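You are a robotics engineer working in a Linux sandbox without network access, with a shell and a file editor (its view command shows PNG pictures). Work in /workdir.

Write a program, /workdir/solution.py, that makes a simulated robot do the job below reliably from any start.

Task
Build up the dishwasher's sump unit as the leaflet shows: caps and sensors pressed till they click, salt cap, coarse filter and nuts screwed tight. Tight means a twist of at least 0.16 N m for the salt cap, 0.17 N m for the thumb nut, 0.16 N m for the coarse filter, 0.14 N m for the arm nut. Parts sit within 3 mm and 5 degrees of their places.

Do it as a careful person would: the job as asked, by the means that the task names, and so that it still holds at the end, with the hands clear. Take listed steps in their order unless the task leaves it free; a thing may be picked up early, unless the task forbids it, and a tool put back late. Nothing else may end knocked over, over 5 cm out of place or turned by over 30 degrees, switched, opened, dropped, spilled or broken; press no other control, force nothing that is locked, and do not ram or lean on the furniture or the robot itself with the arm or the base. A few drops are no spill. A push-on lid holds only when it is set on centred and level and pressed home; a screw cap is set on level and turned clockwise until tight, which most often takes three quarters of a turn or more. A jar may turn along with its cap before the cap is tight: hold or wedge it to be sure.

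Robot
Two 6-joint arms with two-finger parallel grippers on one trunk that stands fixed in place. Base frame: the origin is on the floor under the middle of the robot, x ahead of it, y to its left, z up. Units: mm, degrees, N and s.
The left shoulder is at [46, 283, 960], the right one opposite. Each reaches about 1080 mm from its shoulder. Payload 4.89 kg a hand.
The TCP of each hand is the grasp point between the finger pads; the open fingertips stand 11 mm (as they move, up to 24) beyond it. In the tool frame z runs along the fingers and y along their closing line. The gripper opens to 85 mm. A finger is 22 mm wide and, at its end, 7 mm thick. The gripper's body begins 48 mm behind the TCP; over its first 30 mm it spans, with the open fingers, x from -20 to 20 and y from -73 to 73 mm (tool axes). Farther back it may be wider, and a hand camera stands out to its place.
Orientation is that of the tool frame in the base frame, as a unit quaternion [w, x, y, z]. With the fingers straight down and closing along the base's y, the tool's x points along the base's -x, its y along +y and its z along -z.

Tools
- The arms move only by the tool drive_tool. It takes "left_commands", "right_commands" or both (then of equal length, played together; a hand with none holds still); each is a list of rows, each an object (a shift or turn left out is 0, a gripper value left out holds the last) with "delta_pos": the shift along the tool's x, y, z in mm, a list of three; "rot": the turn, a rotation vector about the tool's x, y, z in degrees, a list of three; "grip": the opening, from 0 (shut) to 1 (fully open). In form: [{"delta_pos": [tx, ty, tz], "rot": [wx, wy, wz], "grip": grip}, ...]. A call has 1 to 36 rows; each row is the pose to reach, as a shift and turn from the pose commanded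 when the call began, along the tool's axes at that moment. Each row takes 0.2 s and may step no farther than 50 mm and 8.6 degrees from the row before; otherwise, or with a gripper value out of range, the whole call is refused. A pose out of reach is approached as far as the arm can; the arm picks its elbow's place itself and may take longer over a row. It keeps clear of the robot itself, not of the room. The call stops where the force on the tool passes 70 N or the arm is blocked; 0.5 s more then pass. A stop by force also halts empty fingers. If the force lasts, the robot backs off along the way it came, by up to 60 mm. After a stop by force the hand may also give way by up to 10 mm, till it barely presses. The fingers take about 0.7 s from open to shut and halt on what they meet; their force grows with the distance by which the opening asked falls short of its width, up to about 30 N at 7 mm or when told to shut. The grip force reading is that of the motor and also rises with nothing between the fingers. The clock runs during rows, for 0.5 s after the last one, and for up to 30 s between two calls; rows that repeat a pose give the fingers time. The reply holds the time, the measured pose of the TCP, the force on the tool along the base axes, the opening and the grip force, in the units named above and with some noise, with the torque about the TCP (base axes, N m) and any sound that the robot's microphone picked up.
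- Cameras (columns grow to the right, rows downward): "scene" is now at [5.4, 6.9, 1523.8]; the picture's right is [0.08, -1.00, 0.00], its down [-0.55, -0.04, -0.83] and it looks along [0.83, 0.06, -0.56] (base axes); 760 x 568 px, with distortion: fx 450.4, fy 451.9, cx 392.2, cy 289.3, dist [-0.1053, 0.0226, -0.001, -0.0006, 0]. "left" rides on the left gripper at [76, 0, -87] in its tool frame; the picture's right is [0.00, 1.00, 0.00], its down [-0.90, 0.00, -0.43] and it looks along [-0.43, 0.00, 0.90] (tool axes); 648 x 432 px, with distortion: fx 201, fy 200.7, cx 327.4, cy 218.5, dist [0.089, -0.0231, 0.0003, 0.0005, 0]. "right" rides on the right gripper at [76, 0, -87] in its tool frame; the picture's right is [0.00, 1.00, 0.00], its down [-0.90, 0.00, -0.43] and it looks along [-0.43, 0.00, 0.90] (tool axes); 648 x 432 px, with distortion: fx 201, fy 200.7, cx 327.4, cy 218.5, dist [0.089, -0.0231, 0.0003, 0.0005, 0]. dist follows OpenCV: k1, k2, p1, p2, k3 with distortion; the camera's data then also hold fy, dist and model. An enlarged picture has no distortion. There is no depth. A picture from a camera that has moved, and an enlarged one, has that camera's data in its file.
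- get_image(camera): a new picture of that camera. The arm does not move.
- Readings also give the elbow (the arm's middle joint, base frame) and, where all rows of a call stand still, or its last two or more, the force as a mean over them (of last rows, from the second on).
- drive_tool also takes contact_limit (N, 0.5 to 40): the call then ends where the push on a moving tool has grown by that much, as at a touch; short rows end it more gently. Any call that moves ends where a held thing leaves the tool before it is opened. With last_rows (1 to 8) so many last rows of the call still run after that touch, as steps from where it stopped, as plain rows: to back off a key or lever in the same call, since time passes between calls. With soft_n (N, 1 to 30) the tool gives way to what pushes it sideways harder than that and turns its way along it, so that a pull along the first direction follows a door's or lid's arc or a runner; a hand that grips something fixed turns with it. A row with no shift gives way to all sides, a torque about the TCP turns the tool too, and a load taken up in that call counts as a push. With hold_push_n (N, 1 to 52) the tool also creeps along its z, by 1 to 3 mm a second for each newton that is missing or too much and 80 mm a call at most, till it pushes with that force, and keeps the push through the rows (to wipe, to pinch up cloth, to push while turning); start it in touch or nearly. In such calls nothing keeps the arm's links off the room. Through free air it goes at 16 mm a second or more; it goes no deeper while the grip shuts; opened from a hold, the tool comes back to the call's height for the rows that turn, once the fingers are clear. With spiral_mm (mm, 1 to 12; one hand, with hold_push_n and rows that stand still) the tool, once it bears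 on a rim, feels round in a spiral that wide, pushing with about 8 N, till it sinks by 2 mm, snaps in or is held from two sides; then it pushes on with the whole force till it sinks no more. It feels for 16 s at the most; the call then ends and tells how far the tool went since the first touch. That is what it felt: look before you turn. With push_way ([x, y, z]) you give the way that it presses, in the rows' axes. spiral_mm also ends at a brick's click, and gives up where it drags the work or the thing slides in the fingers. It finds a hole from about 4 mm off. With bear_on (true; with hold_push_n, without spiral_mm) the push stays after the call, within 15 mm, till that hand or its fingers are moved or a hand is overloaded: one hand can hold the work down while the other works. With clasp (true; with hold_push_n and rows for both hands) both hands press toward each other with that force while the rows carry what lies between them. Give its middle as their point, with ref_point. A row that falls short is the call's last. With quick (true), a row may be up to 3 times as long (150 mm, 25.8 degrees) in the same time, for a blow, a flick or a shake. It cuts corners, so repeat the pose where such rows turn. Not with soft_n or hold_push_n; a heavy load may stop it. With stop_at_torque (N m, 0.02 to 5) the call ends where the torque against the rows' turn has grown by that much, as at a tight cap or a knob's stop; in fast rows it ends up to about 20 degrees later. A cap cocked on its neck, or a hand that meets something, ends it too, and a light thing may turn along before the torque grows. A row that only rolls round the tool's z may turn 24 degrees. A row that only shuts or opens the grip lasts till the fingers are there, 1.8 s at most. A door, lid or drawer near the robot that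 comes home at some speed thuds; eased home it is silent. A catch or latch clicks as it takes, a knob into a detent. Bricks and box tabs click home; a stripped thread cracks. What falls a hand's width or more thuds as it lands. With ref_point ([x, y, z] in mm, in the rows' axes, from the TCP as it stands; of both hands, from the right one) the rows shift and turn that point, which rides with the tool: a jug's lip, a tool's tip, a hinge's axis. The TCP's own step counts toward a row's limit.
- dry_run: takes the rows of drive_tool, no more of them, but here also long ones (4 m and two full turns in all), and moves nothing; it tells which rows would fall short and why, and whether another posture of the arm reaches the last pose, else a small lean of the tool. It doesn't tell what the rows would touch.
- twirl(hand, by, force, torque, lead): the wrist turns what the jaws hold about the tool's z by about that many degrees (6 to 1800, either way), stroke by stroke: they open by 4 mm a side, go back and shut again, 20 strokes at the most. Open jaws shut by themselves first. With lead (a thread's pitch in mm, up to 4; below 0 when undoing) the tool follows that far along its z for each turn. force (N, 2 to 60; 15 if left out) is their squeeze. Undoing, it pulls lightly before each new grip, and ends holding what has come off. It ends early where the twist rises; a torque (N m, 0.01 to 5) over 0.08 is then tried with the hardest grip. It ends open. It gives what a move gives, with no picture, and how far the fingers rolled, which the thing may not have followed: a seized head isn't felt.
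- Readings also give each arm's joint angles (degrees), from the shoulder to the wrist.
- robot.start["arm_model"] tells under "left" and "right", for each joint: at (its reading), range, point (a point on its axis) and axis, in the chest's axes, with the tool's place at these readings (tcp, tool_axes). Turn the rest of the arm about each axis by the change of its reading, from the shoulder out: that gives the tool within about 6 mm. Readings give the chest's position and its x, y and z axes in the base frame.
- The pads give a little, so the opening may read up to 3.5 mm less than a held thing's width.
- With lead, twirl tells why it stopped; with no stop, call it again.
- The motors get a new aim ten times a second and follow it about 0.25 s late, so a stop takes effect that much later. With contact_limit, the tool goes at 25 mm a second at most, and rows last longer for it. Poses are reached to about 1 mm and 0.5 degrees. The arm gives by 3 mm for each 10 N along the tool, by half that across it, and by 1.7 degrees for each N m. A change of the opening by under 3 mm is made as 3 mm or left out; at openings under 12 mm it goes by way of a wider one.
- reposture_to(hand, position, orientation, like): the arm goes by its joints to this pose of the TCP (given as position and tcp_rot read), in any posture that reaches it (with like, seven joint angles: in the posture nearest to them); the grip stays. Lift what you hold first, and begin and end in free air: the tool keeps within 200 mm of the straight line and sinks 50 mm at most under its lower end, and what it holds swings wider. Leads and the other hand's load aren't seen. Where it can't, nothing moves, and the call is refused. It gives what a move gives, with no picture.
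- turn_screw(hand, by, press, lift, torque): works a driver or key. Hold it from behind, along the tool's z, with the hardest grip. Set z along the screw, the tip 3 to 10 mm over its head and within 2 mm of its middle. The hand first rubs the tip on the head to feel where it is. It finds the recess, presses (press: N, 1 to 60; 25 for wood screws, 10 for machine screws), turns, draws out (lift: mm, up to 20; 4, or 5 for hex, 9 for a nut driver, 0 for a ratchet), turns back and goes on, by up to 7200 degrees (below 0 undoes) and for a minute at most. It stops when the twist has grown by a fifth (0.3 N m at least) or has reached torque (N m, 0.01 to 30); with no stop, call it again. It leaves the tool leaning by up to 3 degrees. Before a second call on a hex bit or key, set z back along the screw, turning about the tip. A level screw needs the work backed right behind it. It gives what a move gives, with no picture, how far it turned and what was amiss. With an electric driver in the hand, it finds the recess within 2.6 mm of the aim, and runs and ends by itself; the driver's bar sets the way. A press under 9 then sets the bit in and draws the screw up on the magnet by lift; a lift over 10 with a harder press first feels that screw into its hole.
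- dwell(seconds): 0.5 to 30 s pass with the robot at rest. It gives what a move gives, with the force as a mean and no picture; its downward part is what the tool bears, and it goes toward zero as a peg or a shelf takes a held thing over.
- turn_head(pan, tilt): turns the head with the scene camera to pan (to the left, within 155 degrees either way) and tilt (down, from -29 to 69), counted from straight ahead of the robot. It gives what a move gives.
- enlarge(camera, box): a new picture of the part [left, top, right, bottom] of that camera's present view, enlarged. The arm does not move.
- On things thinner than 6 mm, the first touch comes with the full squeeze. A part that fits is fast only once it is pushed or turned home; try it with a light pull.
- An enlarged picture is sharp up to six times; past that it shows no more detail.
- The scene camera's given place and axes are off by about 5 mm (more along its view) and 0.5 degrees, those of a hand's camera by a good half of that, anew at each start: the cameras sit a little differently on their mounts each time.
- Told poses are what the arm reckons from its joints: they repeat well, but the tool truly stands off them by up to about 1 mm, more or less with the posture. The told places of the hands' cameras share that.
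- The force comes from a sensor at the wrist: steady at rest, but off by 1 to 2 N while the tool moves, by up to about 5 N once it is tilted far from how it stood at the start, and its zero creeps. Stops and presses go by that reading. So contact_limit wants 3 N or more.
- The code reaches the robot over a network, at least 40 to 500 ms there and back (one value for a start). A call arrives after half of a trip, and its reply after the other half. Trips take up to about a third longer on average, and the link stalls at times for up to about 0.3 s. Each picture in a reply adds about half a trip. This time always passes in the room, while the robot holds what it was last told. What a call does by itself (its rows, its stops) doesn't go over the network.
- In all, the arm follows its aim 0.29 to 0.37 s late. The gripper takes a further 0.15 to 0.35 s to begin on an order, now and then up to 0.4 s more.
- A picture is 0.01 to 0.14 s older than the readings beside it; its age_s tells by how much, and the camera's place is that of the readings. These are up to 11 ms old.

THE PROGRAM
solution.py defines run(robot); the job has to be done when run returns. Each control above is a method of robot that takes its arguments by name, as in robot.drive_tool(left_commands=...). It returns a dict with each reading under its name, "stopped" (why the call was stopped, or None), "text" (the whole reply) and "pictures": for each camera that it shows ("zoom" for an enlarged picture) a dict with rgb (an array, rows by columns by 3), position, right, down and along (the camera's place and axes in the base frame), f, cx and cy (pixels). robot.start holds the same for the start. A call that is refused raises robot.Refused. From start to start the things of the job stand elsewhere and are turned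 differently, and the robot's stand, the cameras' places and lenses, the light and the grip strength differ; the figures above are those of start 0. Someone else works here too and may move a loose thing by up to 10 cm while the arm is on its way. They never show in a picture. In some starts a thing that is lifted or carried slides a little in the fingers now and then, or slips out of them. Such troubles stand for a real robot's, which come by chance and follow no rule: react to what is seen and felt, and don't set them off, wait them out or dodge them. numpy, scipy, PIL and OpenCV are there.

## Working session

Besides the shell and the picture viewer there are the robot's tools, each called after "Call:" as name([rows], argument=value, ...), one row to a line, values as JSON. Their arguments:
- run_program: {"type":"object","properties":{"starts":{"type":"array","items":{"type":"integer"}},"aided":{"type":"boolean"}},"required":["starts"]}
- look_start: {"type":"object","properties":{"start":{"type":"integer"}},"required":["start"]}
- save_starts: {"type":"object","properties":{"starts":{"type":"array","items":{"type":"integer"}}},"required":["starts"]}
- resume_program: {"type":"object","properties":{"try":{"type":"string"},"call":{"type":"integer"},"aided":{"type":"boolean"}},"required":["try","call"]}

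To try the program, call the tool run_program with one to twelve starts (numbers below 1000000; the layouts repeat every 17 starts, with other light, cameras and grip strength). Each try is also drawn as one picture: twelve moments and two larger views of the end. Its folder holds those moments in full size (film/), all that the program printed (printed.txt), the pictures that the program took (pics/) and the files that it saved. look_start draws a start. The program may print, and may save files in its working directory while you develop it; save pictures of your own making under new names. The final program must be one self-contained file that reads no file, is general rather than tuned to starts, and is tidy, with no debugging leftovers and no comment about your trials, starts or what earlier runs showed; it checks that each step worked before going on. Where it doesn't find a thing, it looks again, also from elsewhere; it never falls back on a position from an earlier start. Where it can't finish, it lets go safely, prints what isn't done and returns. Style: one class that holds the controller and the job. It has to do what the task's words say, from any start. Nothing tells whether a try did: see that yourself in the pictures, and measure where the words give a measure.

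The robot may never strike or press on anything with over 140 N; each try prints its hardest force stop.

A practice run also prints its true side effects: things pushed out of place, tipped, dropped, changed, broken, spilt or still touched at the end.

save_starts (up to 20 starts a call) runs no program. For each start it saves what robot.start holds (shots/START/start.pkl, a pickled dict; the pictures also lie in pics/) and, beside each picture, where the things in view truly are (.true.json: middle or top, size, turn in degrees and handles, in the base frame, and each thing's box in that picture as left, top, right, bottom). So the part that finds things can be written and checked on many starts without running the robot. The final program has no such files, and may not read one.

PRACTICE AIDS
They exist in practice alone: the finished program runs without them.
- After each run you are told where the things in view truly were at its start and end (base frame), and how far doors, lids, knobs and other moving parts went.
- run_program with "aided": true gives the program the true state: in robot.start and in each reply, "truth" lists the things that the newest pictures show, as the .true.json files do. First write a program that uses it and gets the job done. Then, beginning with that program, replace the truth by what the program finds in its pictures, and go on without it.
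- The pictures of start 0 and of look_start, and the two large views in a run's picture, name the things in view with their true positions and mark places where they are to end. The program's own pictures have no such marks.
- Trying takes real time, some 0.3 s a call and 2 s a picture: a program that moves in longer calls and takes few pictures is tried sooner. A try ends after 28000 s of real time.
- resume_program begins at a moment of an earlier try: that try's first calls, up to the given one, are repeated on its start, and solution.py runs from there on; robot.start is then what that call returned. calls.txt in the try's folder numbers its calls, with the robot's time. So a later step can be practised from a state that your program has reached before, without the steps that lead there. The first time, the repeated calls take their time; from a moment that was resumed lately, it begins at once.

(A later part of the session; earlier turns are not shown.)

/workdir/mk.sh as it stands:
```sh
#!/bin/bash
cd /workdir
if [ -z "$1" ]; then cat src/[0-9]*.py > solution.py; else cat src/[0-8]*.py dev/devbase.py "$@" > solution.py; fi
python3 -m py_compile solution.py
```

```bash
cd /workdir; cat src/50_do* src/80_job* src/90_run*; cat dev/devbase.py dev/full.py dev/torture.py dev/brief.py
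```

```text
    # ---- Taking and setting down

    def take(self, plan):
        """Picks the part up, after a last look at where it lies."""
        hand, part, kind = plan.hand, plan.part, plan.part.kind
        self.use(hand)
        self.travel(hand, frame(UP * 50) @ part.pose @ plan.grasp, plan.opening)
        view = self.look_at(hand, kind, part.pose)
        slack = (2, 2, 0.3, 0, 0, 0 if kind.round or tilt_of(part.pose) > 1 else 3)
        pose, score = self.fit([view], kind.shape, part.pose, slack, self.around(part, part.pose))
        if score < 0.25:
            raise RuntimeError('the %s is not where it was' % part.name)
        part.pose = plan.start = pose
        goal = part.pose @ plan.grasp
        if self.move(hand, frame(UP * 14) @ goal, contact_limit=8) or self.move(hand, goal, 4, contact_limit=6):
            if norm(self.tool(hand)[:3, 3] - goal[:3, 3]) > 2.5:
                raise RuntimeError('something is in the way of taking the %s' % part.name)
            self.shift(hand, UP * 1.2)
        self.set_fingers(hand, 0)
        if not -5 < self.width(hand) - plan.grip.width < 3:
            raise RuntimeError('the fingers missed the %s' % part.name)
        plan.grasp = inv(part.pose) @ self.tool(hand)
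        plan.grasp = plan.grasp @ frame((0, placed(inv(plan.grasp), plan.grip.point)[1], 0))
        self.held[hand], part.plan = plan, plan
        self.in_hand(plan)
        self.shift(hand, UP * 45, 15)

    def carried(self, plan):
        """The pose of the held part."""
        return self.tool(plan.hand) @ inv(plan.grasp)

    def in_hand(self, plan):
        """Looks how the part lies in the fingers, where it may have slid or turned."""
        kind = plan.part.kind
        if self.width(plan.hand) < plan.grip.width - 6:
            raise RuntimeError('the %s has slipped out' % plan.part.name)
        view = self.look_at(plan.hand, kind, self.carried(plan), 6)
        pose, spin = view.tool @ inv(plan.grasp), 0 if kind.round else 2
        about = frame(placed(pose, plan.grip.point), turn_of(pose))
        about = about @ frame(turn=UP * np.degrees(np.arctan2(-plan.grasp[0, 1], plan.grasp[1, 1])))
        spun = about @ frame(turn=np.outer([0] if kind.round else [0, -4, 4, -8, 8], UP)) @ inv(about) @ pose
        fits = [self.fit([view], kind.shape, pose, (1, 0.5, 0.3, 0.2, 0.5, spin), about=about) for pose in spun]
        still, score = max(fits, key=lambda entry: entry[1] + 0.02 * (entry is fits[0]))
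        slid, better = self.fit([view], kind.shape, still, (3, 0.5, 3, 0.3, 8, spin), (), (6, 5, 4, 3, 2, 1.5, 1, 1), about)
        plan.grasp = inv(slid if better > score + 0.08 else still) @ view.tool

    def hover(self, plan, rise):
        """Holds the part over its seat, and finds both in pictures taken there."""
        hand, part = plan.hand, plan.part
        spin = frame(turn=UP * yaw_of(inv(self.base) @ plan.goal))
        self.travel(hand, frame(UP * rise) @ plan.goal @ plan.grasp)
        self.in_hand(plan)
        for radius in (80, 140):
            seat = self.find_seat(self.look(hand, plan.goal[:3, 3], radius), part, self.carried(plan))
            if seat is not None:
                plan.goal = seat @ spin
                self.move(hand, frame(UP * (rise - 7)) @ plan.goal @ plan.grasp)
                return True
        return False

    def lower(self, plan, limit):
        """Lowers the held part onto its goal until it bears on something; tells how high above the goal that is."""
        for _ in range(8):
            way = plan.goal[:3, 3] - self.carried(plan)[:3, 3] - 4 * UP
            if way[2] > -1 or self.shift(plan.hand, np.append(way[:2], max(way[2], -16)), 2, contact_limit=limit):
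                break
        return self.carried(plan)[2, 3] - plan.goal[2, 3]

    def feel_in(self, plan):
        """Feels for the seat in a small spiral, for a part that bears on its rim."""
        aim = self.aim(plan.hand)
        self.drive(plan.hand, [aim] * 3, hold_push_n=8, spiral_mm=3, push_way=(-aim[2, :3]).tolist())
        plan.goal[:2, 3] = self.carried(plan)[:2, 3]

    def release(self, plan):
        hand = plan.hand
        plan.part.pose = self.carried(plan)
        self.set_fingers(hand, plan.opening)
        self.held[hand] = None
        self.shift(hand, UP * 40, 15)

    def set_down(self, plan):
        self.travel(plan.hand, frame(UP * 25) @ plan.goal @ plan.grasp)
        self.lower(plan, 4)
        self.release(plan)

    def set_on(self, plan):
        """Sets the held part on its seat, or lays it back where it doesn't go on."""
        part, kind = plan.part, plan.part.kind
        rest = SET_ON[kind.fixing]
        inside = min(rest + 5, (rest + kind.entry) / 2)
        for attempt in range(3):
            if not self.hover(plan, kind.entry + 10):
                plan.goal = plan.start
                self.set_down(plan)
                self.find_base()
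                return
            if self.lower(plan, 4) > min(rest + 2, inside) and self.lower(plan, 8) > inside and attempt:
                self.feel_in(plan)
            if self.carried(plan)[2, 3] - plan.goal[2, 3] <= inside:
                self.release(plan)
                part.on_seat = True
                return
            self.shift(plan.hand, UP * (plan.goal[2, 3] + kind.entry + 10 - self.carried(plan)[2, 3]), 8)
        plan.goal = plan.start
        self.set_down(plan)

    def bring(self, part):
        """Brings a loose part to its seat; one that lies awkwardly is first laid so that it is easy to take."""
        self.locate(part)
        plan, seat = None, self.base @ part.place
        if tilt_of(part.pose) < 5 or not part.kind.stands:
            plan = self.plan(part, [seat, seat @ frame(turn=UP * 180)][:1 + part.kind.keyed], part.kind.keyed, part.kind.entry + 10)
        if plan and (plan.merit > 0 or tilt_of(part.pose) < 5):
            self.take(plan)
            self.set_on(plan)
        elif plan := self.plan_rest(part):
            self.take(plan)
            self.set_down(plan)
        else:
            self.drag(part, self.plan_push(part))

    def drag(self, part, plan):
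        first, last = plan.poses
        self.use(plan.hand)
        self.travel(plan.hand, frame(UP * 50) @ first, plan.opening)
        if not self.move(plan.hand, first, 4, contact_limit=6):
            self.move(plan.hand, last, 3, contact_limit=5)
            self.call('dwell', seconds=1.5)
            part.pose = frame((self.tool(plan.hand) - first)[:3, 3] * (1, 1, 0)) @ part.pose
            self.shift(plan.hand, 2 * unit((first - last)[:3, 3]))
        self.shift(plan.hand, UP * 50, 10)

    def check(self, part):
        """Looks from two or three sides how a part sits on its seat.

        Tells how high above its place it stands, or None if it is off its seat."""
        hand, kind, views = part.plan.hand, part.kind, []
        top, highest = placed(self.base @ part.place, UP * kind.height), SET_ON[kind.fixing] + 3.5
        for aside in SIDES[hand] * np.array([0, 0.6, -0.6]):
            if aside or norm(self.tool(hand)[:3, 3] - top) > 150:
                self.face(hand, top, 180, aside)
            views.append(self.look(hand, top, 80))
            seat = self.find_seat(views[-1], part, part.pose)
            seat = self.base @ part.place if seat is None else seat
            if aside:
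                slack = (1, 1, 3, 2, 2, 0 if kind.round else 5)
                poses = frame([(*seat[:2, 3], max(start[2, 3], seat[2, 3])) for start in (seat, part.pose)], UP * yaw_of(part.pose))
                pose, score = max((self.fit(views, kind.shape, pose, slack, self.around(part, pose)) for pose in poses),
                                  key=lambda entry: entry[1] - tilt_of(entry[0]) / 50)
                off, askew = pose[:3, 3] - seat[:3, 3], abs((yaw_of(inv(seat) @ pose) + 90) % 180 - 90) * kind.keyed
                fault = max(0.35 / (score + 1e-6), norm(off[:2]) / 2, tilt_of(pose) / 3.5, askew / 3.5, -off[2] / 3)
                if fault < (1.3 if len(views) == 3 else 1) and off[2] < highest:
                    part.pose = frame(np.append(placed(pose, kind.middle)[:2], pose[2, 3]), UP * yaw_of(pose))
                    return off[2]
        part.pose, part.on_seat, part.fast = pose, False, False
        return None

    # ---- Pressing and screwing

    def press(self, part):
        """Presses on a part with the shut fingertips; tells whether it clicked."""
        hand, top = part.plan.hand, placed(part.pose, UP * part.kind.height)
        pose = frame(top, turn_of(part.plan.goal @ part.plan.grasp))
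        edge = np.clip(-60 * pose[2, 0], -10, 10)
        pose = pose @ frame((-edge, 0, -self.fingertip(0)))
        self.use(hand)
        self.travel(hand, frame(UP * 25) @ pose, 0)
        self.move(hand, frame(UP * 4) @ pose, 7, contact_limit=8)
        self.shift(hand, -UP * 8, 1.5, contact_limit=5)
        earlier = self.clicks
        for force in (20, 14):
            if self.clicks == earlier:
                self.shift(hand, -UP * (force / 2 + 2), 1, contact_limit=force)
        self.shift(hand, UP * 30, 10)
        self.set_fingers(hand, OPEN)
        return self.clicks > 0

    def turn(self, plan, angle, step, load=0.0, **options):
        """Turns the held part clockwise along its thread; tells whether a twist stopped it, and by how much it turned."""
        part, before = plan.part, self.tool(plan.hand)
        angles, axis = np.linspace(0, angle, 1 + int(np.ceil(angle / step)))[1:], part.pose[:3, 3]
        screws = frame(axis - np.outer(angles / 360 * part.kind.pitch + load, UP), -np.outer(angles, UP)) @ frame(-axis)
        stopped = self.drive(plan.hand, (screws @ self.aim(plan.hand))[np.r_[:len(angles), -1]], **options)
        turned = -yaw_of(self.tool(plan.hand) @ inv(before))
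        height = max(axis[2] - turned / 360 * part.kind.pitch, (self.base @ part.place)[2, 3])
        part.pose = frame((*axis[:2], height), UP * (yaw_of(part.pose) - turned))
        return stopped, turned

    def twist(self, plan):
        """The reading of the twist against turning clockwise about the part's axis."""
        lever = (self.tool(plan.hand) - plan.part.pose)[:3, 3] / 1000
        return self.state[plan.hand + '_ft_torque'][2] + np.cross(lever, self.state[plan.hand + '_wrist_force'])[2]

    def idle_twist(self, plan):
        readings = [self.twist(plan)]
        for _ in range(2):
            self.call('dwell', seconds=0.5)
            readings.append(self.twist(plan))
        return np.mean(readings)

    def tighten(self, plan):
        """Shuts the fingers and turns on in small steps; tells the greatest twist reached and by how much the hand turned."""
        kind, idle, readings, turned, most = plan.part.kind, self.idle_twist(plan), [0], 0, 0
        step = 4 if kind.radius < 20 else 2.5
        self.set_fingers(plan.hand, 0)
        while turned < min(plan.stroke - 4, 60) and most < kind.twist + 0.09 and (turned < 18 or most > 0.07):
            turned += max(self.turn(plan, step, step)[1], 2)
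            readings.append(self.twist(plan) - idle)
            most = max(most, np.mean(readings[-2:]), readings[-1] - 0.08)
        return most, turned

    def screw(self, part):
        """Screws a part down stroke by stroke; tells whether it took its twist."""
        kind, plan, turned, near = part.kind, None, 0, False
        expected = (part.pose - self.base @ part.place)[2, 3] / kind.pitch * 360
        while turned < expected + 1000:
            if plan and plan.grip.key is None:
                back = frame(part.pose[:3, 3], np.outer(np.linspace(0, sweep, 2 + int(sweep / 20)), UP))
                back = back @ frame(turn=UP * (bearing - sweep)) @ plan.grasp
                self.drive(hand, back[np.r_[:len(back), -1]], plan.opening, quick=True)
                part.pose = frame(part.pose[:3, 3], UP * bearing)
            else:
                if plan:
                    self.set_fingers(hand, plan.opening)
                    self.shift(hand, UP * 30)
                plan = self.plan_strokes(part)
                hand, bearing = plan.hand, yaw_of(part.pose)
                self.use(hand)
                self.travel(hand, frame(UP * 30) @ part.pose @ plan.grasp, plan.opening)
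                self.move(hand, part.pose @ plan.grasp, 5, contact_limit=8)
            twist, sweep = self.tighten(plan) if near else (0, 0)
            if twist > kind.twist + 0.02:
                break
            if not near:
                self.set_fingers(hand, 0)
            if not -5 < self.width(hand) - plan.grip.width < 3:
                raise RuntimeError('the fingers missed the %s' % part.name)
            step = 8 if turned < expected - 400 / kind.pitch - 160 else 5 if kind.radius < 20 else 3
            stopped, more = self.turn(plan, max(plan.stroke - sweep, 1), step, 0.7, stop_at_torque=0.14 + plan.lean / 300)
            sweep += more
            turned += max(sweep, 30)
            near = stopped or turned > expected
        self.set_fingers(hand, plan.opening)
        self.shift(hand, UP * 40, 15)
        part.plan = plan
        return twist > kind.twist + 0.02

    # ---- The job

    def recover(self):
        """After a mishap: lays back what a hand still holds, opens the fingers and lifts the hands clear."""
        for hand, plan in self.held.items():
            if plan and self.width(hand) > plan.grip.width - 5:
                self.shift(hand, UP * 30, 10)
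                plan.goal = plan.start
                self.set_down(plan)
            elif plan:
                self.held[hand], part, spot = None, plan.part, self.carried(plan)[:3, 3]
                seat = self.base @ part.place
                part.on_seat = norm((spot - seat[:3, 3])[:2]) < 15
                part.pose = plan.goal if part.on_seat else frame((*spot[:2], self.ground(spot)), turn_of(self.carried(plan)))
            elif self.tool(hand)[2, 3] < self.base[2, 3] + 120:
                self.set_fingers(hand, min(self.width(hand) + 8, OPEN))
                self.shift(hand, UP * 50, 10)

    def advance(self, part):
        """Checks how far a part has got and takes its next step."""
        height = self.check(part) if part.on_seat else None
        if height is None:
            self.clicks = 0
            self.bring(part)
        elif height < 2.8 and (part.fast or part.kind.fixing == 'set'):
            part.done = True
        elif part.kind.fixing == 'set':
            part.on_seat = False
        else:
            part.fast = self.press(part) if part.kind.fixing == 'click' else self.screw(part)

    def attempt(self, step, *arguments):
        """Tells whether a step ran to its end, and prints what went wrong if it didn't."""
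        try:
            step(*arguments)
        except (RuntimeError, self.robot.Refused) as trouble:
            print('Trouble: %s.' % trouble)
            return False
        return True

    def free_hands(self):
        return any(self.attempt(self.recover) for _ in range(3))

    def build(self, part):
        """Brings a part to its seat, fastens it there and checks it, in as many attempts as that takes."""
        for _ in range(14):
            if not self.attempt(self.advance, part) and not self.free_hands():
                break
            if part.done:
                return
        raise RuntimeError('the %s could not be fitted' % part.name)

    def build_all(self):
        self.find_base()
        self.attempt(self.find_parts)
        for part in self.parts:
            self.build(part)

    def work(self):
        if not self.attempt(self.build_all) and self.base is not None:
            self.free_hands()
        for hand in SIDES:
            self.attempt(self.park, hand)
        undone = [part.name for part in self.parts if not part.done]
        print('Not done: %s.' % ', '.join(undone) if undone else 'The sump unit is built.')

def run(robot):
    SumpBuilder(robot).work()

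import os, pickle, time, re, traceback, json
np.set_printoptions(suppress=True, precision=2, linewidth=200)
START = int(re.search(r'start(\d+)', os.getcwd()).group(1)) if 'start' in os.getcwd() else -1
def overlay(self, view, items, scale=1.5):
    im = cv2.resize(view.rgb[:, :, ::-1], None, fx=scale, fy=scale, interpolation=cv2.INTER_CUBIC)
    for shape, pose, others in items:
        for u in self.project(view, self.edges(view, shape, pose, others)[0])[0]:
            cv2.circle(im, tuple((((u + .5) * scale - .5) * 16).astype(int)), 20, (255, 0, 255), -1, cv2.LINE_AA, 4)
    return im
def shape_name(shape):
    return 'base' if shape is BASE else next((n for n, k in KINDS.items() if k.shape is shape), 'other')
def loud(name, show):
    def method(self, *a, **k):
        t = time.process_time(); r = getattr(SumpBuilder, name)(self, *a, **k)
        self.log('*', name, show(self, r, *a), f'cpu{time.process_time()-t:.0f}' if time.process_time()-t > 3 else ''); return r
    return method
class DevBase(SumpBuilder):
    clicks = 0; ncall = 0; nview = 0; quiet = 0; tag = ''
    def rel(self, pose):
        if pose is None: return 'None'
        p = inv(self.base) @ pose; return f'{p[:3,3].round(1)} t{tilt_of(p):.1f} y{yaw_of(p):.0f}'
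    def show_plan(self, p):
        if not p: return 'None'
        g = p.grasp; return f'{p.hand} grip{p.grip.width} open{p.opening} lean{180-tilt_of(g):.0f} merit{p.merit:.1f} tipz{placed(g,(0,0,self.fingertip(p.grip.width)))[2]:.1f} ' + (f'stroke{p.stroke}' if hasattr(p,'stroke') else f'take{180-tilt_of(p.start@g):.0f} put{180-tilt_of(p.goal@g):.0f} goal {self.rel(p.goal)}')
    def log(self, *a):
        with open('log.txt', 'a') as f: print(*a, file=f)
    def call(self, control, **k):
        self.ncall += 1; r = super().call(control, **k)
        if control not in ('enlarge', 'get_image', 'dwell'):
            h = k.get('hand') or ('left' if 'left_commands' in k else 'right')
            n = len(k.get(h + '_commands', ()))
            opts = ' '.join(f'{a[:4]}={b:.2f}'.rstrip('0').rstrip('.') for a, b in k.items() if 'commands' not in a and a not in ('push_way', 'hand', 'ref_point'))
            extra = [l for l in r['text'].split('\n') if not re.match(r'(time|left_|right_|chest|head pan|ok$|done$|\w+ joints allow)', l) and l.strip()]
            extra = re.sub(r'stopped in row (\d+) \(\w+ hand\): the (force|torque) [^|]*asked[^|]*', r'\2@\1', ' | '.join(extra))
            p = self.held[h]; foot = (self.carried(p) - p.goal)[:3,3].round(1) if p else ''
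            self.log(f"#{self.ncall} t{r['time']:.0f} {h[0]}{n} {opts} p{np.array(r[h+'_position'])} F{r[h+'_wrist_force']} T{r[h+'_ft_torque'][2]} w{r[h+'_width']}/{r[h+'_grip_force']} {foot}", extra[:400])
            if 'heard' in extra or 'out of reach' in extra or 'stopped' in extra: self.log('*  !', self.ncall, extra[:200])
        return r
    def picture(self, camera, box):
        v = super().picture(camera, box); v.rgb = self.state['pictures']['zoom']['rgb']; self.nview += 1; v.n = self.nview; v.fits = []; v.tag = self.tag; v.call = self.ncall
        self.save_view(v); return v
    def look(self, hand, point, radius):
        v = super().look(hand, point, radius); self.save_view(v); return v
    def save_view(self, v):
        os.makedirs('v', exist_ok=True)
        d = {k: x for k, x in vars(v).items() if k not in ('image', 'rgb', 'maps')}; d['truth'] = self.state.get('truth'); d['base'] = self.base; d['bench'] = self.bench; d['grey'] = self.grey
        d['parts'] = [(p.name, p.pose, p.on_seat) for p in self.parts]
        pickle.dump(d, open(f'v/{v.n:03d}.pkl', 'wb'))
        if not os.path.exists(f'v/{v.n:03d}.png'): cv2.imwrite(f'v/{v.n:03d}.png', v.rgb[:, :, ::-1])
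    def fit(self, views, shape, pose, slack, others=(), reaches=(3, 3, 2, 1.5, 1, 1), about=None):
        new, score = super().fit(views, shape, pose, slack, others, reaches, about)
        if not self.quiet and self.grey:
            about = frame(pose[:3, 3]) if about is None else about
            d = inv(about) @ new @ inv(pose) @ about; v = views[-1]
            self.log(f'   fit {shape_name(shape)} v{[v.n for v in views]} d{d[:3,3]} r{turn_of(d).round(1)} s{score:.2f} n{len(self.edges(v, shape, new, others)[0])} at {self.rel(new)}')
            v.fits.append((shape_name(shape), new)); self.save_view(v)
        return new, score
    def settle(self, *a, **k):
        self.quiet += 1; m = super().settle(*a, **k); self.quiet -= 1; self.matches = getattr(self, 'matches', [])[-200:] + [m]; return m
    def review(self, views, but=None):
        before = [p for p in self.parts if p.pose is not None]; self.quiet += 1; super().review(views, but); self.quiet -= 1
        for p in before:
            if p.pose is None: self.log('* FORGOT', p.name, [v.n for v in views])
    def inspect(self, part):
        self.matches = []; self.tag = 'inspect ' + part.name; n = self.nview; was = self.rel(part.pose); t = time.process_time(); super().inspect(part); self.tag = ''
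        self.log('* inspect', part.name, f'v{n+2}-{self.nview}', was, '->', self.rel(part.pose), f's{max(m.score for m in self.matches):.2f}/{self.matches[-1].score:.2f} cpu{time.process_time()-t:.0f}')
    def survey(self, turn):
        self.tag = 'survey'; r = super().survey(turn); self.tag = ''; self.log('* survey', turn, f'v{r[0].n}-{r[-1].n}', [p.name for p in self.parts if p.pose is None][:5]); return r
    candidates = loud('candidates', lambda s, r, *a: ' '.join(f'{m.name.split()[-1]}:{m.score*100:.0f}' for m in r))
    adjust = loud('adjust', lambda s, r, h, *a: f'{h} {r[1]:.2f} {r[0][:3,3].round(1)} yaw{yaw_of(r[0]):.1f}')
    plan = loud('plan', lambda s, r, *a: s.show_plan(r))
    plan_strokes = loud('plan_strokes', lambda s, r, *a: s.show_plan(r))
    lower = loud('lower', lambda s, r, p, lim: f'{lim} {r:.1f}')
    check = loud('check', lambda s, r, p: f'{p.name} v{s.nview} {r if r is None else round(r,1)} {s.rel(p.pose)}')
    press = loud('press', lambda s, r, p: r)
    screw = loud('screw', lambda s, r, p: f'{r} after {s.idle_after:.2f}')
    def tighten(self, plan):
        self.tw = []; r = super().tighten(plan); self.log('* tighten', f'{r[0]:.2f} {r[1]:.0f} grip{self.state[plan.hand+"_grip_force"]}', np.round(np.array(self.tw) * 100).astype(int)); return r
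    idle_after = 0
    def twist(self, plan):
        r = super().twist(plan); self.tw = getattr(self, 'tw', []) + [r]; return r
    def turn(self, plan, angle, step, load=0.0, **k):
        r = super().turn(plan, angle, step, load, **k)
        if k: self.log('   turned', r[0], round(r[1]))
        return r
    def keep(self, name):
        pickle.dump({k: v for k, v in vars(self).items() if k not in ('robot', 'matches')}, open(f'state_{name}.pkl', 'wb'))
    def restore(self, path):
        fresh = self.robot.start; vars(self).update(pickle.load(open(path, 'rb'))); self.state = {**self.state, **{k: v for k, v in fresh.items() if k != 'pictures'}}
        for p, (name, *place) in zip(self.parts, STEPS): p.kind, p.place = KINDS[p.name], frame(place)
    def build(self, part):
        i = next(i for i, p in enumerate(self.parts) if p is part)
        if part.done or (self.only is not None and i not in self.only): return
        self.log('* =====', i, part.name, 'call', self.ncall, 't', round(self.state['time'])); self.keep(i); super().build(part)
    def attempt(self, step, *a):
        def logged():
            try: step(*a)
            except Exception as e: self.log('* MISHAP', self.ncall, str(e)[:300]); raise
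        return super().attempt(logged)
    only = None; resumed = False
    def find_base(self):
        if self.resumed: return
        super().find_base()
    def find_parts(self):
        if self.resumed: self.resumed = False; return
        super().find_parts(); self.log('* parts', '; '.join(f'{p.name} {self.rel(p.pose)}' for p in self.parts if p.pose is None or tilt_of(p.pose) > 1))
def run(robot):
    d = Dev(robot) if 'pictures' in robot.start and 'arm_model' in robot.start and robot.start['time'] < 1 else None
    if d is None:
        d = Dev.__new__(Dev); d.robot = robot; d.state = {}; d.restore(json.load(open('/workdir/dev/resume.json'))[str(START)]); d.resumed = True
    d.only = ONLY.get(START)
    try: d.work()
    except Exception: d.log('* CRASH', traceback.format_exc())
    d.log('* end t', round(d.state['time']), 'undone', sum(not p.done for p in d.parts))
ONLY = {}
class Dev(DevBase):
    pass
ONLY = {}
RNG = np.random.default_rng(START)
class Dev(DevBase):
    dropping = None; seen = ()
    def advance(self, part):
        if part.on_seat and part.kind.fixing == 'screw':
            if self.check(part) is not None: part.done = True
            return
        super().advance(part)
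    def build(self, part):
        try: super().build(part)
        except RuntimeError as e: self.log('* LOST', part.name); part.on_seat = part.pose is None or part.on_seat; part.pose = frame((0, 0, 0)) if part.pose is None else part.pose
    def hover(self, plan, rise):
        i = next(i for i, p in enumerate(self.parts) if p is plan.part)
        if i not in self.seen:
            self.seen += (i,)
            if (i + START) % 2 == 0: self.dropping = plan
        return super().hover(plan, rise)
    def drive(self, hand, poses, openings=None, **options):
        plan, self.dropping = self.dropping, None
        if not plan: return super().drive(hand, poses, openings, **options)
        n = len(poses); k = int(RNG.integers(0, n - 1)); poses = (list(poses) + [poses[-1]] * 3)[:k + 3]
        super().drive(hand, poses, [np.nan] * k + [plan.grip.width + 8] * 3); self.set_fingers(hand, 0)
        self.log('* DROP', f'{k}/{n}', (inv(self.base) @ self.carried(plan))[:3, 3].round())
        raise RuntimeError('dropped')
# one line per step: dev/brief.py RUN...
import os,sys,re,glob
for run in sys.argv[1:]:
  for d in sorted(glob.glob(f'/workdir/runs/{run}')):
    out=[]; 
    for l in open(d+'/log.txt'):
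        if not l.startswith('*'): continue
        l=re.sub(r' +',' ',l[2:].strip()); w=l.split()
        if not w: continue
        if w[0]=='=====': out.append(f"\n{w[1]} {' '.join(w[2:-4])} #{w[-3]} t{w[-1]}:")
        elif w[0]=='adjust': out.append(f'{w[1][0]}{w[2]}')
        elif w[0]=='inspect':
            m=re.search(r'inspect (.*) (v\d+-\d+) .* -> (None|\[(.*)\] t([\d.]+)).* s([\d.]+)/([\d.]+)',l)
            out.append(f"I({m[1].split()[-1]} {m[2]} {'NONE' if m[3]=='None' else 't'+m[5] if float(m[5]) else ''} {m[6]})" if m[3]=='None' or float(m[5]) or float(m[6])<.45 else 'i')
        elif w[0]=='plan': out.append('p-' if w[1]=='None' else f"p({w[1][0]}{w[2][4:]} L{w[4][4:]} m{float(w[5][5:]):.0f})")
        elif w[0]=='plan_strokes': out.append(f"s({w[1][0]} L{w[4][4:]} {w[7][6:]})")
        elif w[0]=='lower': out.append(f'v{w[2]}')
        elif w[0]=='check': m=re.search(r'(v\d+) (\S+)',l); out.append(f'c[{m[2]}]' if m[2]!='None' else f'c[NONE {m[1]}]')
        elif w[0]=='tighten': out.append(f'T{w[1]}/{w[2]}')
        elif w[0] in('press','screw'): out.append('ok' if w[1]=='True' else w[0].upper()+' FAILED')
        elif w[0]=='!':
            if 'left the tool' not in l and not re.match(r'! \d+ heard: (snap|click|thud)',l): out.append('!'+l[2:110].replace('tool went since the first touch','')[:50])
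        elif w[0]=='candidates': out.append('cand:'+' '.join(x for x in w[1:] if not re.search(r':[5-9]\d$',x)))
        elif w[0]=='parts' or l.endswith('dropped'): pass
        elif w[0]=='survey': out.append(f'S{w[1]}({w[2]})')
        elif w[0]=='MISHAP': out.append('M:'+('slip' if 'left the tool' in l else ' '.join(w[2:])[:60]))
        else: out.append(l[:150])
    g=[float(x) for x in re.findall(r'grip(\d+\.\d) \[',open(d+'/log.txt').read())]
    print('##',d.split('/')[-1],'grip',max(g,default=0),'\n'.join(l[:700] for l in ' '.join(out).split('\n') if not os.environ.get('K') or re.search(os.environ['K'],l)))
```

```bash
cd /workdir; ./mk.sh; python3 dev/brief.py 018_start14 018_start32 | cut -c1-620
```

```text
## 018_start14 grip 0 l0.81 r0.85 S0(v18-29) cand:cpu40 cand:probe:46 cpu15 I(ring v31-33 t26.2 0.68) I(probe v35-37 t89.1 0.71) 
0 float #62 t101: i p(l28 L0 m11) DROP 1/14 [ 48. 172. 45.] i p(l28 L0 m11) v-0.6 c[-1.0] 
1 check valve #101 t170: i p(r20 L10 m10) v-0.2 c[0.1] 
2 float dome #125 t210: i p(l43 L0 m12) DROP 7/10 [-67. 110. 31.] c[1.1] ok c[-0.1] 
3 valve cap #152 t260: i p(r35 L10 m11) v1.4 c[1.5] ok c[0.2] 
4 heat probe #185 t316: I(probe v83-85 t89.2 0.69) p- p(l7.6 L100 m6) v-2.2 I(probe v89-91 t90.2 0.77) p(l18 L50 m4) DROP 14/23 [ 43. 138. 44.] I(probe v95-97 NONE 0.01) S0(v98-109) cand: cand:probe:38 cpu13 I(probe v111-113 t70.3 0.82) I(probe v115-117 t70.4 0.82) p- p- M:there is no room to take the heat probe I(probe v119-121 t70.4 0.83) p- p- M:there is no room to take the heat probe I(probe v123-125 t70.4 0.83) p- p(l7.6 L50 m-2) v-2.6 I(probe v129-131 t90.4 0.76) p(l18 L50 m3) v20.4 v1.2 c[1.0] ok c[-0.0] 
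5 soil sensor #327 t620: i p(l24 L0 m12) v14.2 v1.3 c[1.2] ok c[0.2] 
6 salt cap #360 t672: i p(r48 L10 m11) DROP 5/16 [ 60. -220. 45.] I(cap v157-159 NONE 0.25) S0(v160-171) cand: cand: i p(r48 L10 m11) v13.6 v13.0 v12.9 v12.8 v13.1 v12.6 v1.1 I(cap v185-187 t5.2 0.71) p(r48 L0 m10) v0.6 I(cap v191-193 t5.2 0.72) p(r48 L0 m11) v0.8 I(cap v197-199 t5.2 0.71) p(r48 L0 m11) v0.4 i p(r48 L10 m11) M:slip FORGOT coarse filter [208] I(cap v209-211 NONE 0.02) S0(v212-223) cand: cand:cap:47 cap:45 cap:44 cap:42 cap:41 cap:38 cap:37 cap:33 cap:32 cap:30 cap:23 cpu27 I(cap v225-227 NONE 0.46) I(cap v229-231 NONE 0.41) I(cap v233-235 NONE 0.44) i i p(r48 L10 m10) v13.7 v13.0 v11.3 v11.2 v11.1
7 diverter disc #792 t1621: i p(l16 L0 m11) v7.8 v-0.5 c[-0.4] 
8 diverter cover #818 t1664: i p(l28 L0 m12) DROP 1/14 [ 81. 249. 84.] i p(l28 L0 m12) v0.3 c[-0.2] 
9 thumb nut #856 t1724: i p(l24 L0 m11) M:slip i p(l24 L0 m11) M:slip i p(l24 L0 m11) v6.4 c[5.8] 
10 thumb nut #905 t1793: i p(l24 L0 m12) DROP 9/14 [-38. 41. 45.] c[NONE v356] I(nut v358-360 NONE 0.26) S0(v361-372) cand:nut:41 I(nut v374-375 t1.6 0.74) cand: I(nut v377-378 t1.4 0.72) p- p- p- I(nut v380-382 t1.3 0.73) p- p- p- I(nut v384-386 t1.1 0.72) p(l24 L0 m9) v-3.3 c[-3.8] 
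11 fine filter #1004 t1960: i p(r50 L0 m11) v-0.7 c[-0.1] 
12 steel screen #1030 t2005: i p(r58 L0 m11) DROP 4/14 [ -94. -204. 25.] I(screen v409-411 NONE 0.08) S0(v412-423) cand: cand: i p(r58 L0 m11) v-0.6 c[-0.4] 
13 coarse filter #1091 t2096: i p(r12 L0 m10) v4.0 c[3.6] 
14 bearing ring #1115 t2134: I(ring v443-445 t23.6 0.68) p(l30 L10 m9) v-2.1 i p(l30 L0 m11) DROP 12/16 [14. 44. 94.] c[NONE v455] I(ring v457-459 NONE 0.12) S0(v460-471) cand: cand:cpu8 S1(v472-483) cand: cand:ring:24 ring:23 cpu14 I(ring v485-487 NONE 0.02) I(ring v489-491 NONE 0.03) S2(v492-503) cand: cand:ring:38 cpu17 I(ring v505-507 NONE 0.01) S0(v508-519) cand: cand:cpu6 S1(v520-531) cand: cand:ring:22 cpu17 I(ring v533-535 NONE 0.03) S2(v536-547) cand: cand:ring:43 cpu14 I(ring v549-551 NONE 0.01) S0(v552-563) cand: cand:cpu5 S1(v564-575) cand: cand:ring:20 cpu13 I(ring v577-579 NONE 0.03) S2(v580-591) ca
15 spray arm #3770 t7176: i p(l35 L0 m7) v-0.5 c[-0.1] 
16 arm nut #3793 t7216: i p(l28 L0 m12) DROP 5/17 [-100. 252. 104.] I(nut v2151-2153 NONE 0.00) S0(v2154-2165) cand: cand: i p(l28 L0 m12) v7.3 c[6.8] end t 7305 undone 2
## 018_start32 grip 0 l0.84 r0.85 S0(v18-29) cand:cpu10 cand:ring:23 nut:21 cpu12 I(ring v31-33 t31.8 0.94) I(nut v35-37 t28.7 0.80) 
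0 float #62 t143: i p(l28 L0 m11) DROP 7/9 [-67. 110. 31.] c[-0.7] 
1 check valve #79 t173: i p(r20 L10 m9) v14.6 v14.5 v14.7 v14.9 !106 the right : [1.0, 0.2, -15.3] | stopped in row c[0.1] 
2 float dome #111 t228: i p(l43 L0 m12) DROP 1/10 [-137. 178. 45.] I(dome v62-64 NONE 0.20) S0(v65-76) cand: cand: i p(l43 L0 m12) v1.1 c[1.0] ok c[0.0] 
3 valve cap #183 t352: i p(r35 L10 m11) v1.2 c[1.4] ok c[0.4] 
4 heat probe #215 t410: i p(l18 L10 m10) DROP 7/10 [ 59. 111. 8.] c[NONE v106] I(probe v108-110 NONE 0.01) S0(v111-122) cand: cand:cpu15 S1(v123-134) cand: cand:cpu18 S2(v135-146) cand: cand:cpu32 S0(v147-158) cand: cand:cpu14 S1(v159-170) cand: cand:cpu18 S2(v171-182) cand: cand:cpu28 S0(v183-194) cand: cand:cpu12 S1(v195-206) cand: cand:cpu18 S2(v207-218) cand: cand:cpu30 M:the heat probe was not found S0(v219-230) cand: cand:cpu16 S1(v231-242) cand: cand:cpu18 S2(v243-254) cand: cand:cpu37 S0(v255-266) cand: cand:cpu14 S1(v267-278) cand: cand:cpu18 S2(v279-290) cand: cand:cpu25 S0(v291-302) cand: cand:cpu17 S1
5 soil sensor #2347 t5926: i p(l24 L0 m12) v1.3 c[1.3] ok c[0.1] 
6 salt cap #2380 t6010: i p(r48 L20 m9) DROP 6/13 [ 67. -73. 43.] I(cap v1532-1534 NONE 0.02) S0(v1535-1546) cand:cap:44 I(cap v1548-1550 t179.4 0.66) cand: I(cap v1552-1554 t179.2 0.64) p- p- I(cap v1556-1558 t179.5 0.65) p- p- I(cap v1560-1562 t179.3 0.65) p- p- I(cap v1564-1566 t179.4 0.66) p- p- I(cap v1568-1570 t179.4 0.65) p- p- I(cap v1572-1574 t179.3 0.65) p- p- I(cap v1576-1578 t179.4 0.65) p- p- I(cap v1580-1582 t179.3 0.65) p- p- I(cap v1584-1586 t179.4 0.65) p- p- I(cap v1588-1590 t179.3 0.65) p- p- I(cap v1592-1594 t179.3 0.65) p- p- I(cap v1596-1598 t179.3 0.65) p- p- I(cap v1600-1602 t179.3 0.66) p
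7 diverter disc #2557 t6408: i p(l16 L10 m8) v0.5 c[-0.0] 
8 diverter cover #2580 t6451: i p(l28 L10 m11) DROP 5/13 [ 11. 111. 46.] I(cover v1618-1620 NONE 0.12) S0(v1621-1632) cand: cand:cover:21 cover:20 cpu51 I(cover v1634-1636 NONE 0.13) I(cover v1638-1640 t16.3 0.50) I(cover v1642-1644 t16.3 0.52) p(l28 L0 m10) v-1.4 i p(l28 L10 m11) v0.6 c[-0.1] 
9 thumb nut #2676 t6657: i p(l24 L20 m9) M:slip I(nut v1662-1664 NONE 0.00) S0(v1665-1676) cand: cand:nut:37 nut:21 cpu13 I(nut v1678-1680 t179.3 0.58) I(nut v1682-1684 t179.2 0.56) p- p- I(nut v1686-1688 NONE 0.12) S0(v1689-1700) cand: cand:nut:33 nut:30 nut:21 nut:20 cpu16 I(nut v1702-1704 t179.4 0.58) I(nut v1706-1708 t179.6 0.58) p- p- I(nut v1710-1712 NONE 0.20) S0(v1713-1724) cand: cand:nut:22 nut:22 cpu19 I(nut v1726-1728 t0.8 0.73) I(nut v1730-1731 t1.2 0.55) p(l24 L20 m6) v-4.2 c[-2.5] 
10 thumb nut #2834 t6983: I(nut v1739-1741 t22.5 0.82) p(l24 L20 m8) v-2.3 i p(l24 L0 m12) DROP 5/15 [-74. 194. 44.] I(nut v1750-1752 NONE 0.00) S0(v1753-1764) cand: cand: i p(l24 L0 m12) v6.2 c[5.7] 
11 fine filter #2914 t7108: i p(r50 L0 m11) v0.1 c[0.4] 
12 steel screen #2940 t7152: i p(r58 L0 m11) DROP 3/13 [ -81. -209. 24.] I(screen v1789-1791 NONE 0.06) S0(v1792-1803) cand: cand: i p(r58 L0 m11) v0.2 c[-0.3] 
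13 coarse filter #3001 t7244: i p(r12 L0 m10) v7.9 c[3.3] 
14 bearing ring #3025 t7280: I(ring v1823-1825 t29.5 0.95) p(l30 L10 m9) v-1.4 i p(l30 L10 m8) DROP 4/15 [-94. 209. 105.] I(ring v1834-1836 NONE 0.00) S0(v1837-1848) cand: cand: i p(l30 L10 m8) v0.7 c[0.2] 
15 spray arm #3108 t7412: i p(l35 L10 m4) v-0.6 c[-0.6] 
16 arm nut #3133 t7464: i p(l28 L10 m10) DROP 9/16 [ 19. 78. 105.] I(nut v1873-1875 NONE 0.38) S0(v1876-1887) cand: cand: I(nut v1889-1891 t179.3 0.69) p- p- i p(l28 L10 m10) v9.7 v9.7 v9.5 v9.4 v9.8 v9.7 v0.2 I(nut v1905-1907 t6.0 0.71) p(l28 L0 m11) v0.4 i p(l28 L10 m10) v10.2 v10.2 v10.7 v10.7 v10.5 v10.5 v0.0 i p(l28 L10 m10) v9.2 v9.2 v10.0 v10.2 !3319 left hand out of reach, approached as far as  M:the left hand stopped short: out of reach !3320 left hand out of reach, approached as far as  M:the left hand stopped short: out of reach !3321 left hand out of reach, approached as far as  M:the left hand stoppe
```

```bash
cd /workdir; cat dev/data.py dev/ed.py dev/mock.py dev/mont.py; ls runs/018_start14; du -sh runs
```

```text
import sys,pickle,glob,os,time
sys.path.insert(0,'/workdir')
import numpy as np, cv2
np.set_printoptions(suppress=True,precision=2,linewidth=200)
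G={}
exec(compile(''.join(open(f).read() for f in sorted(glob.glob('/workdir/src/[0-8]*.py'))),'/workdir/_all.py','exec'),G)
open('/workdir/_all.py','w').write(''.join(open(f).read() for f in sorted(glob.glob('/workdir/src/[0-8]*.py'))))
globals().update({k:v for k,v in G.items() if not k.startswith('__')})
from mont import mont
def load(run,tag=None,ns=None):
    out=[]
    for f in sorted(glob.glob(f'/workdir/runs/{run}/v/[0-9]*.pkl')):
        d=pickle.load(open(f,'rb'))
        if (tag is None or d.get('tag','').startswith(tag)) and (ns is None or d['n'] in ns):
            v=SimpleNamespace(**d); v.rgb=cv2.imread(f[:-4]+'.png')[:,:,::-1].copy(); v.image=cv2.GaussianBlur(v.rgb.astype(np.float32),(0,0),.8); v.maps={}
            if not hasattr(v,'fingers'): v.fingers=[(B.gripper(v.width),v.tool)]; v.source=v.hand
            out.append(v)
    return out
def builder():
    b=SumpBuilder(SimpleNamespace(start=pickle.load(open('/workdir/shots/0/start.pkl','rb')))); return b
B=builder()
def overlay(view, items, scale=1.0):
    im = cv2.resize(view.rgb[:, :, ::-1], None, fx=scale, fy=scale, interpolation=cv2.INTER_CUBIC)
    for shape, pose, *others in items:
        for u in B.project(view, B.edges(view, shape, pose, *others)[0])[0]:
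            cv2.circle(im, tuple((((u + .5) * scale - .5) * 16).astype(int)), 14, (255, 0, 255), -1, cv2.LINE_AA, 4)
    return im
RUNS=sorted(os.path.basename(r) for r in glob.glob('/workdir/runs/01[34]_*'))
import os
os.chdir('/workdir/src')
def sub(path, old, new, count=1):
    s=open(path).read(); assert old in s, (path, old[:70]); open(path,'w').write(s.replace(old,new,count))
def between(path, a, b, new):
    s=open(path).read(); i=s.index(a); j=s.index(b,i) if b else len(s); open(path,'w').write(s[:i]+new+s[j:])
H,D,A,S,BS,F,P,DO,J='00_head.py 10_data.py 20_arm.py 30_see.py 33_base.py 35_find.py 40_plan.py 50_do.py 80_job.py'.split()
# smoke test of the action code: vision stubbed, poses from /tmp/found_RUN.pkl
import sys,os,json,pickle,glob
sys.path.insert(0,'/workdir')
start=int(sys.argv[1]); d=f'/tmp/mock/000_start{start}'; os.system(f'rm -rf {d}'); os.makedirs(d); os.chdir(d)
import solution as S
from solution import np,frame,Rotation,norm,inv,turn_of
run=os.path.basename(glob.glob(f'/workdir/runs/01[34]_start{start}')[0])
BASE=pickle.load(open(sorted(glob.glob(f'/workdir/runs/{run}/v/*.pkl'))[-1],'rb'))['base']
class Mock:
    class Refused(Exception): pass
    def __init__(s):
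        s.start=pickle.load(open(f'/workdir/shots/{start%17}/start.pkl','rb')); s.st=dict(s.start); s.T={}; s.want=20
        for h in S.SIDES:
            w,x,y,z=s.st[h+'_tcp_rot']; s.T[h]=frame(s.st[h+'_position'],Rotation.from_quat([x,y,z,w]).as_rotvec(degrees=True))
    def out(s,dt=1):
        s.st=dict(s.st,time=s.st['time']+dt,text='snap',stopped=None)
        for h,T in s.T.items():
            q=Rotation.from_matrix(T[:3,:3]).as_quat(); s.st[h+'_position']=T[:3,3].round(1).tolist(); s.st[h+'_tcp_rot']=q[[3,0,1,2]].round(3).tolist()
        return s.st
    def drive_tool(s,**k):
        for h in S.SIDES:
            rows=k.get(h+'_commands')
            if rows is None: continue
            json.dumps(k); assert 1<=len(rows)<=36; last=np.eye(4); n=len(rows)
            for i,r in enumerate(rows):
                P=frame(r.get('delta_pos',(0,0,0)),r.get('rot',(0,0,0))); D=inv(last)@P
                assert norm(D[:3,3])<=50 and norm(turn_of(D))<=(25.8 if k.get('quick') else 8.6),(i,D[:3,3],turn_of(D)); last=P
                if 'grip' in r: s.st[h+'_width']=r['grip']*85 or s.want; s.st[h+'_ft_torque']=[0,0,.3*(r['grip']==0)]
            s.T[h]=s.T[h]@last
        return s.out(n*.2+.9)
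    def turn_head(s,**k): return s.out()
    def dwell(s,**k): return s.out()
    def enlarge(s,camera,box):
        assert camera=='scene' or box[0]>=0 and box[1]>=0 and box[2]<=648 and box[3]<=432; C=s.T.get(camera,np.eye(4))@S.CAMERA; z=648/(box[2]-box[0])
        s.out(.5); r=dict(text='',stopped=None); r['pictures']={'zoom':dict(rgb=np.zeros((43,64,3),np.uint8),position=C[:3,3],right=C[:3,0],down=C[:3,1],along=C[:3,2],f=201*z,cx=(327-box[0])*z,cy=(218-box[1])*z)}; return r
m=Mock(); B=S.SumpBuilder
def fb(s): s.base=s.bench=BASE; s.grey={h:np.zeros(3) for h in S.SIDES}
def fp(s):
    for p,(n,q) in zip(s.parts,pickle.load(open(f'/tmp/found_{run}.pkl','rb'))): p.pose=q
B.find_base=fb; B.find_parts=fp; B.fit=lambda s,v,sh,p,*a,**k:(p,.8)
def st(s,v,part,pose,*a):
    if S.tilt_of(pose)<5: pose=pose.copy(); pose[2,3]=s.base[2,3]-60
    return S.SimpleNamespace(pose=pose,score=.8,weight=1,name=part.name)
B.settle=st; B.guess=lambda *a:[]
take=B.take; ps=B.plan_strokes
def t(s,plan): m.want=plan.grip.width; take(s,plan)
def p2(s,part): m.want=part.kind.grips[0].width; return ps(s,part)
B.take=t; B.plan_strokes=p2
S.run(m); t=open('log.txt').read(); print(start,'sim time',m.st['time'],t[t.find('Traceback'):][-900:] if 'Traceback' in t else 'ok')
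import sys,cv2,numpy as np,os
def mont(files,out,cols=3,w=520):
    ims=[]
    for f in files:
        im=cv2.imread(f) if isinstance(f,str) else f
        h=int(w*2/3); sc=min(w/im.shape[1],h/im.shape[0]); im=cv2.resize(im,None,fx=sc,fy=sc,interpolation=cv2.INTER_AREA if sc<1 else cv2.INTER_CUBIC)
        c=np.zeros((h,w,3),np.uint8); c[:min(h,im.shape[0]),:min(w,im.shape[1])]=im[:h,:w]
        if isinstance(f,str): cv2.putText(c,os.path.basename(f)[:-4],(3,14),0,.5,(0,255,255),1)
        ims.append(c)
    while len(ims)%cols: ims.append(ims[0]*0)
    cv2.imwrite(out,np.vstack([np.hstack(ims[i:i+cols]) for i in range(0,len(ims),cols)]))
if __name__=='__main__': mont(sys.argv[4:],sys.argv[1],int(sys.argv[2]),int(sys.argv[3]))
calls.txt
film
film.png
log.txt
pics
printed.txt
solution.py
state_0.pkl
state_1.pkl
state_10.pkl
state_11.pkl
state_12.pkl
state_13.pkl
state_14.pkl
state_15.pkl
state_16.pkl
state_2.pkl
state_3.pkl
state_4.pkl
state_5.pkl
state_6.pkl
state_7.pkl
state_8.pkl
state_9.pkl
v
9.4G	runs
```

```bash
cd /workdir; export OMP_NUM_THREADS=1; R=runs/018_start32/v; Q=runs/018_start14/v; python3 dev/mont.py /tmp/m.png 4 400 $R/1552.png $R/1553.png $R/1682.png $R/1683.png $R/1726.png $R/1727.png $R/1889.png $R/1890.png $R/1893.png $R/1894.png $Q/173.png $Q/174.png $Q/185.png $Q/186.png $Q/374.png $Q/375.png; grep -n '^\* inspect' runs/018_start32/log.txt | grep -E 'v(1548|1552|1556|1678|1682|1726|1730|1889|1893)-' | cut -c1-200;  grep '^\* inspect' runs/018_start14/log.txt | grep -E 'v(173|185|374|377|384)-' | cut -c1-200
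```

```text
1554:* inspect salt cap v1548-1550 [  69.  -205.5  -60. ] t0.0 y0 -> [  68.6 -206.1  -40.2] t179.4 y33 s0.66/0.64 cpu3
1560:* inspect salt cap v1552-1554 [  68.6 -206.1  -40.2] t179.4 y33 -> [  68.7 -206.   -40.5] t179.2 y35 s0.64/0.64 cpu3
1569:* inspect salt cap v1556-1558 [  68.7 -206.   -40.5] t179.2 y35 -> [  68.6 -206.   -40.2] t179.5 y31 s0.65/0.65 cpu3
1850:* inspect thumb nut v1678-1680 [-55.4 438.1 -52.5] t179.1 y-105 -> [-55.2 438.6 -52.4] t179.3 y-45 s0.58/0.55 cpu3
1855:* inspect thumb nut v1682-1684 [-55.2 438.6 -52.4] t179.3 y-45 -> [-55.2 438.5 -52.4] t179.2 y104 s0.56/0.55 cpu2
1910:* inspect thumb nut v1726-1728 [-56.4 456.5 -52.3] t178.3 y-30 -> [-56.5 456.9 -71.9] t0.8 y-1 s0.73/0.56 cpu2
1914:* inspect thumb nut v1730-1731 [-56.5 456.9 -71.9] t0.8 y-1 -> [-56.6 456.6 -72.3] t1.2 y-1 s0.55/0.55 cpu0
2310:* inspect arm nut v1889-1891 [ 75.7 212.1 -60. ] t0.0 y0 -> [ 75.5 212.9 -42.1] t179.3 y-152 s0.69/0.51 cpu2
2321:* inspect arm nut v1893-1895 [ 75.  261.1 -42.1] t179.3 y-152 -> [ 74.3 256.3 -60. ] t0.0 y0 s0.71/0.67 cpu2
* inspect salt cap v173-175 [  24.8 -316.3  -60. ] t0.0 y-0 -> [  24.7 -316.   -60. ] t0.0 y-0 s0.71/0.60 cpu4
* inspect salt cap v185-187 [  24.4 -316.1  -58.5] t0.2 y-0 -> [  24.5 -316.9  -58.7] t5.2 y-0 s0.71/0.65 cpu2
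* inspect thumb nut v374-375 [-28.7  66.4  -0. ] t0.0 y-0 -> [-27.6  65.2  -4.1] t1.6 y-0 s0.74/0.74 cpu0
* inspect thumb nut v377-378 [-27.6  65.2  -4.1] t1.6 y-0 -> [-27.6  65.3  -4. ] t1.4 y-0 s0.72/0.72 cpu0
* inspect thumb nut v384-386 [-79.8  44.9  -4.5] t1.3 y-0 -> [-76.1  50.3  -4.3] t1.1 y0 s0.72/0.71 cpu3
```

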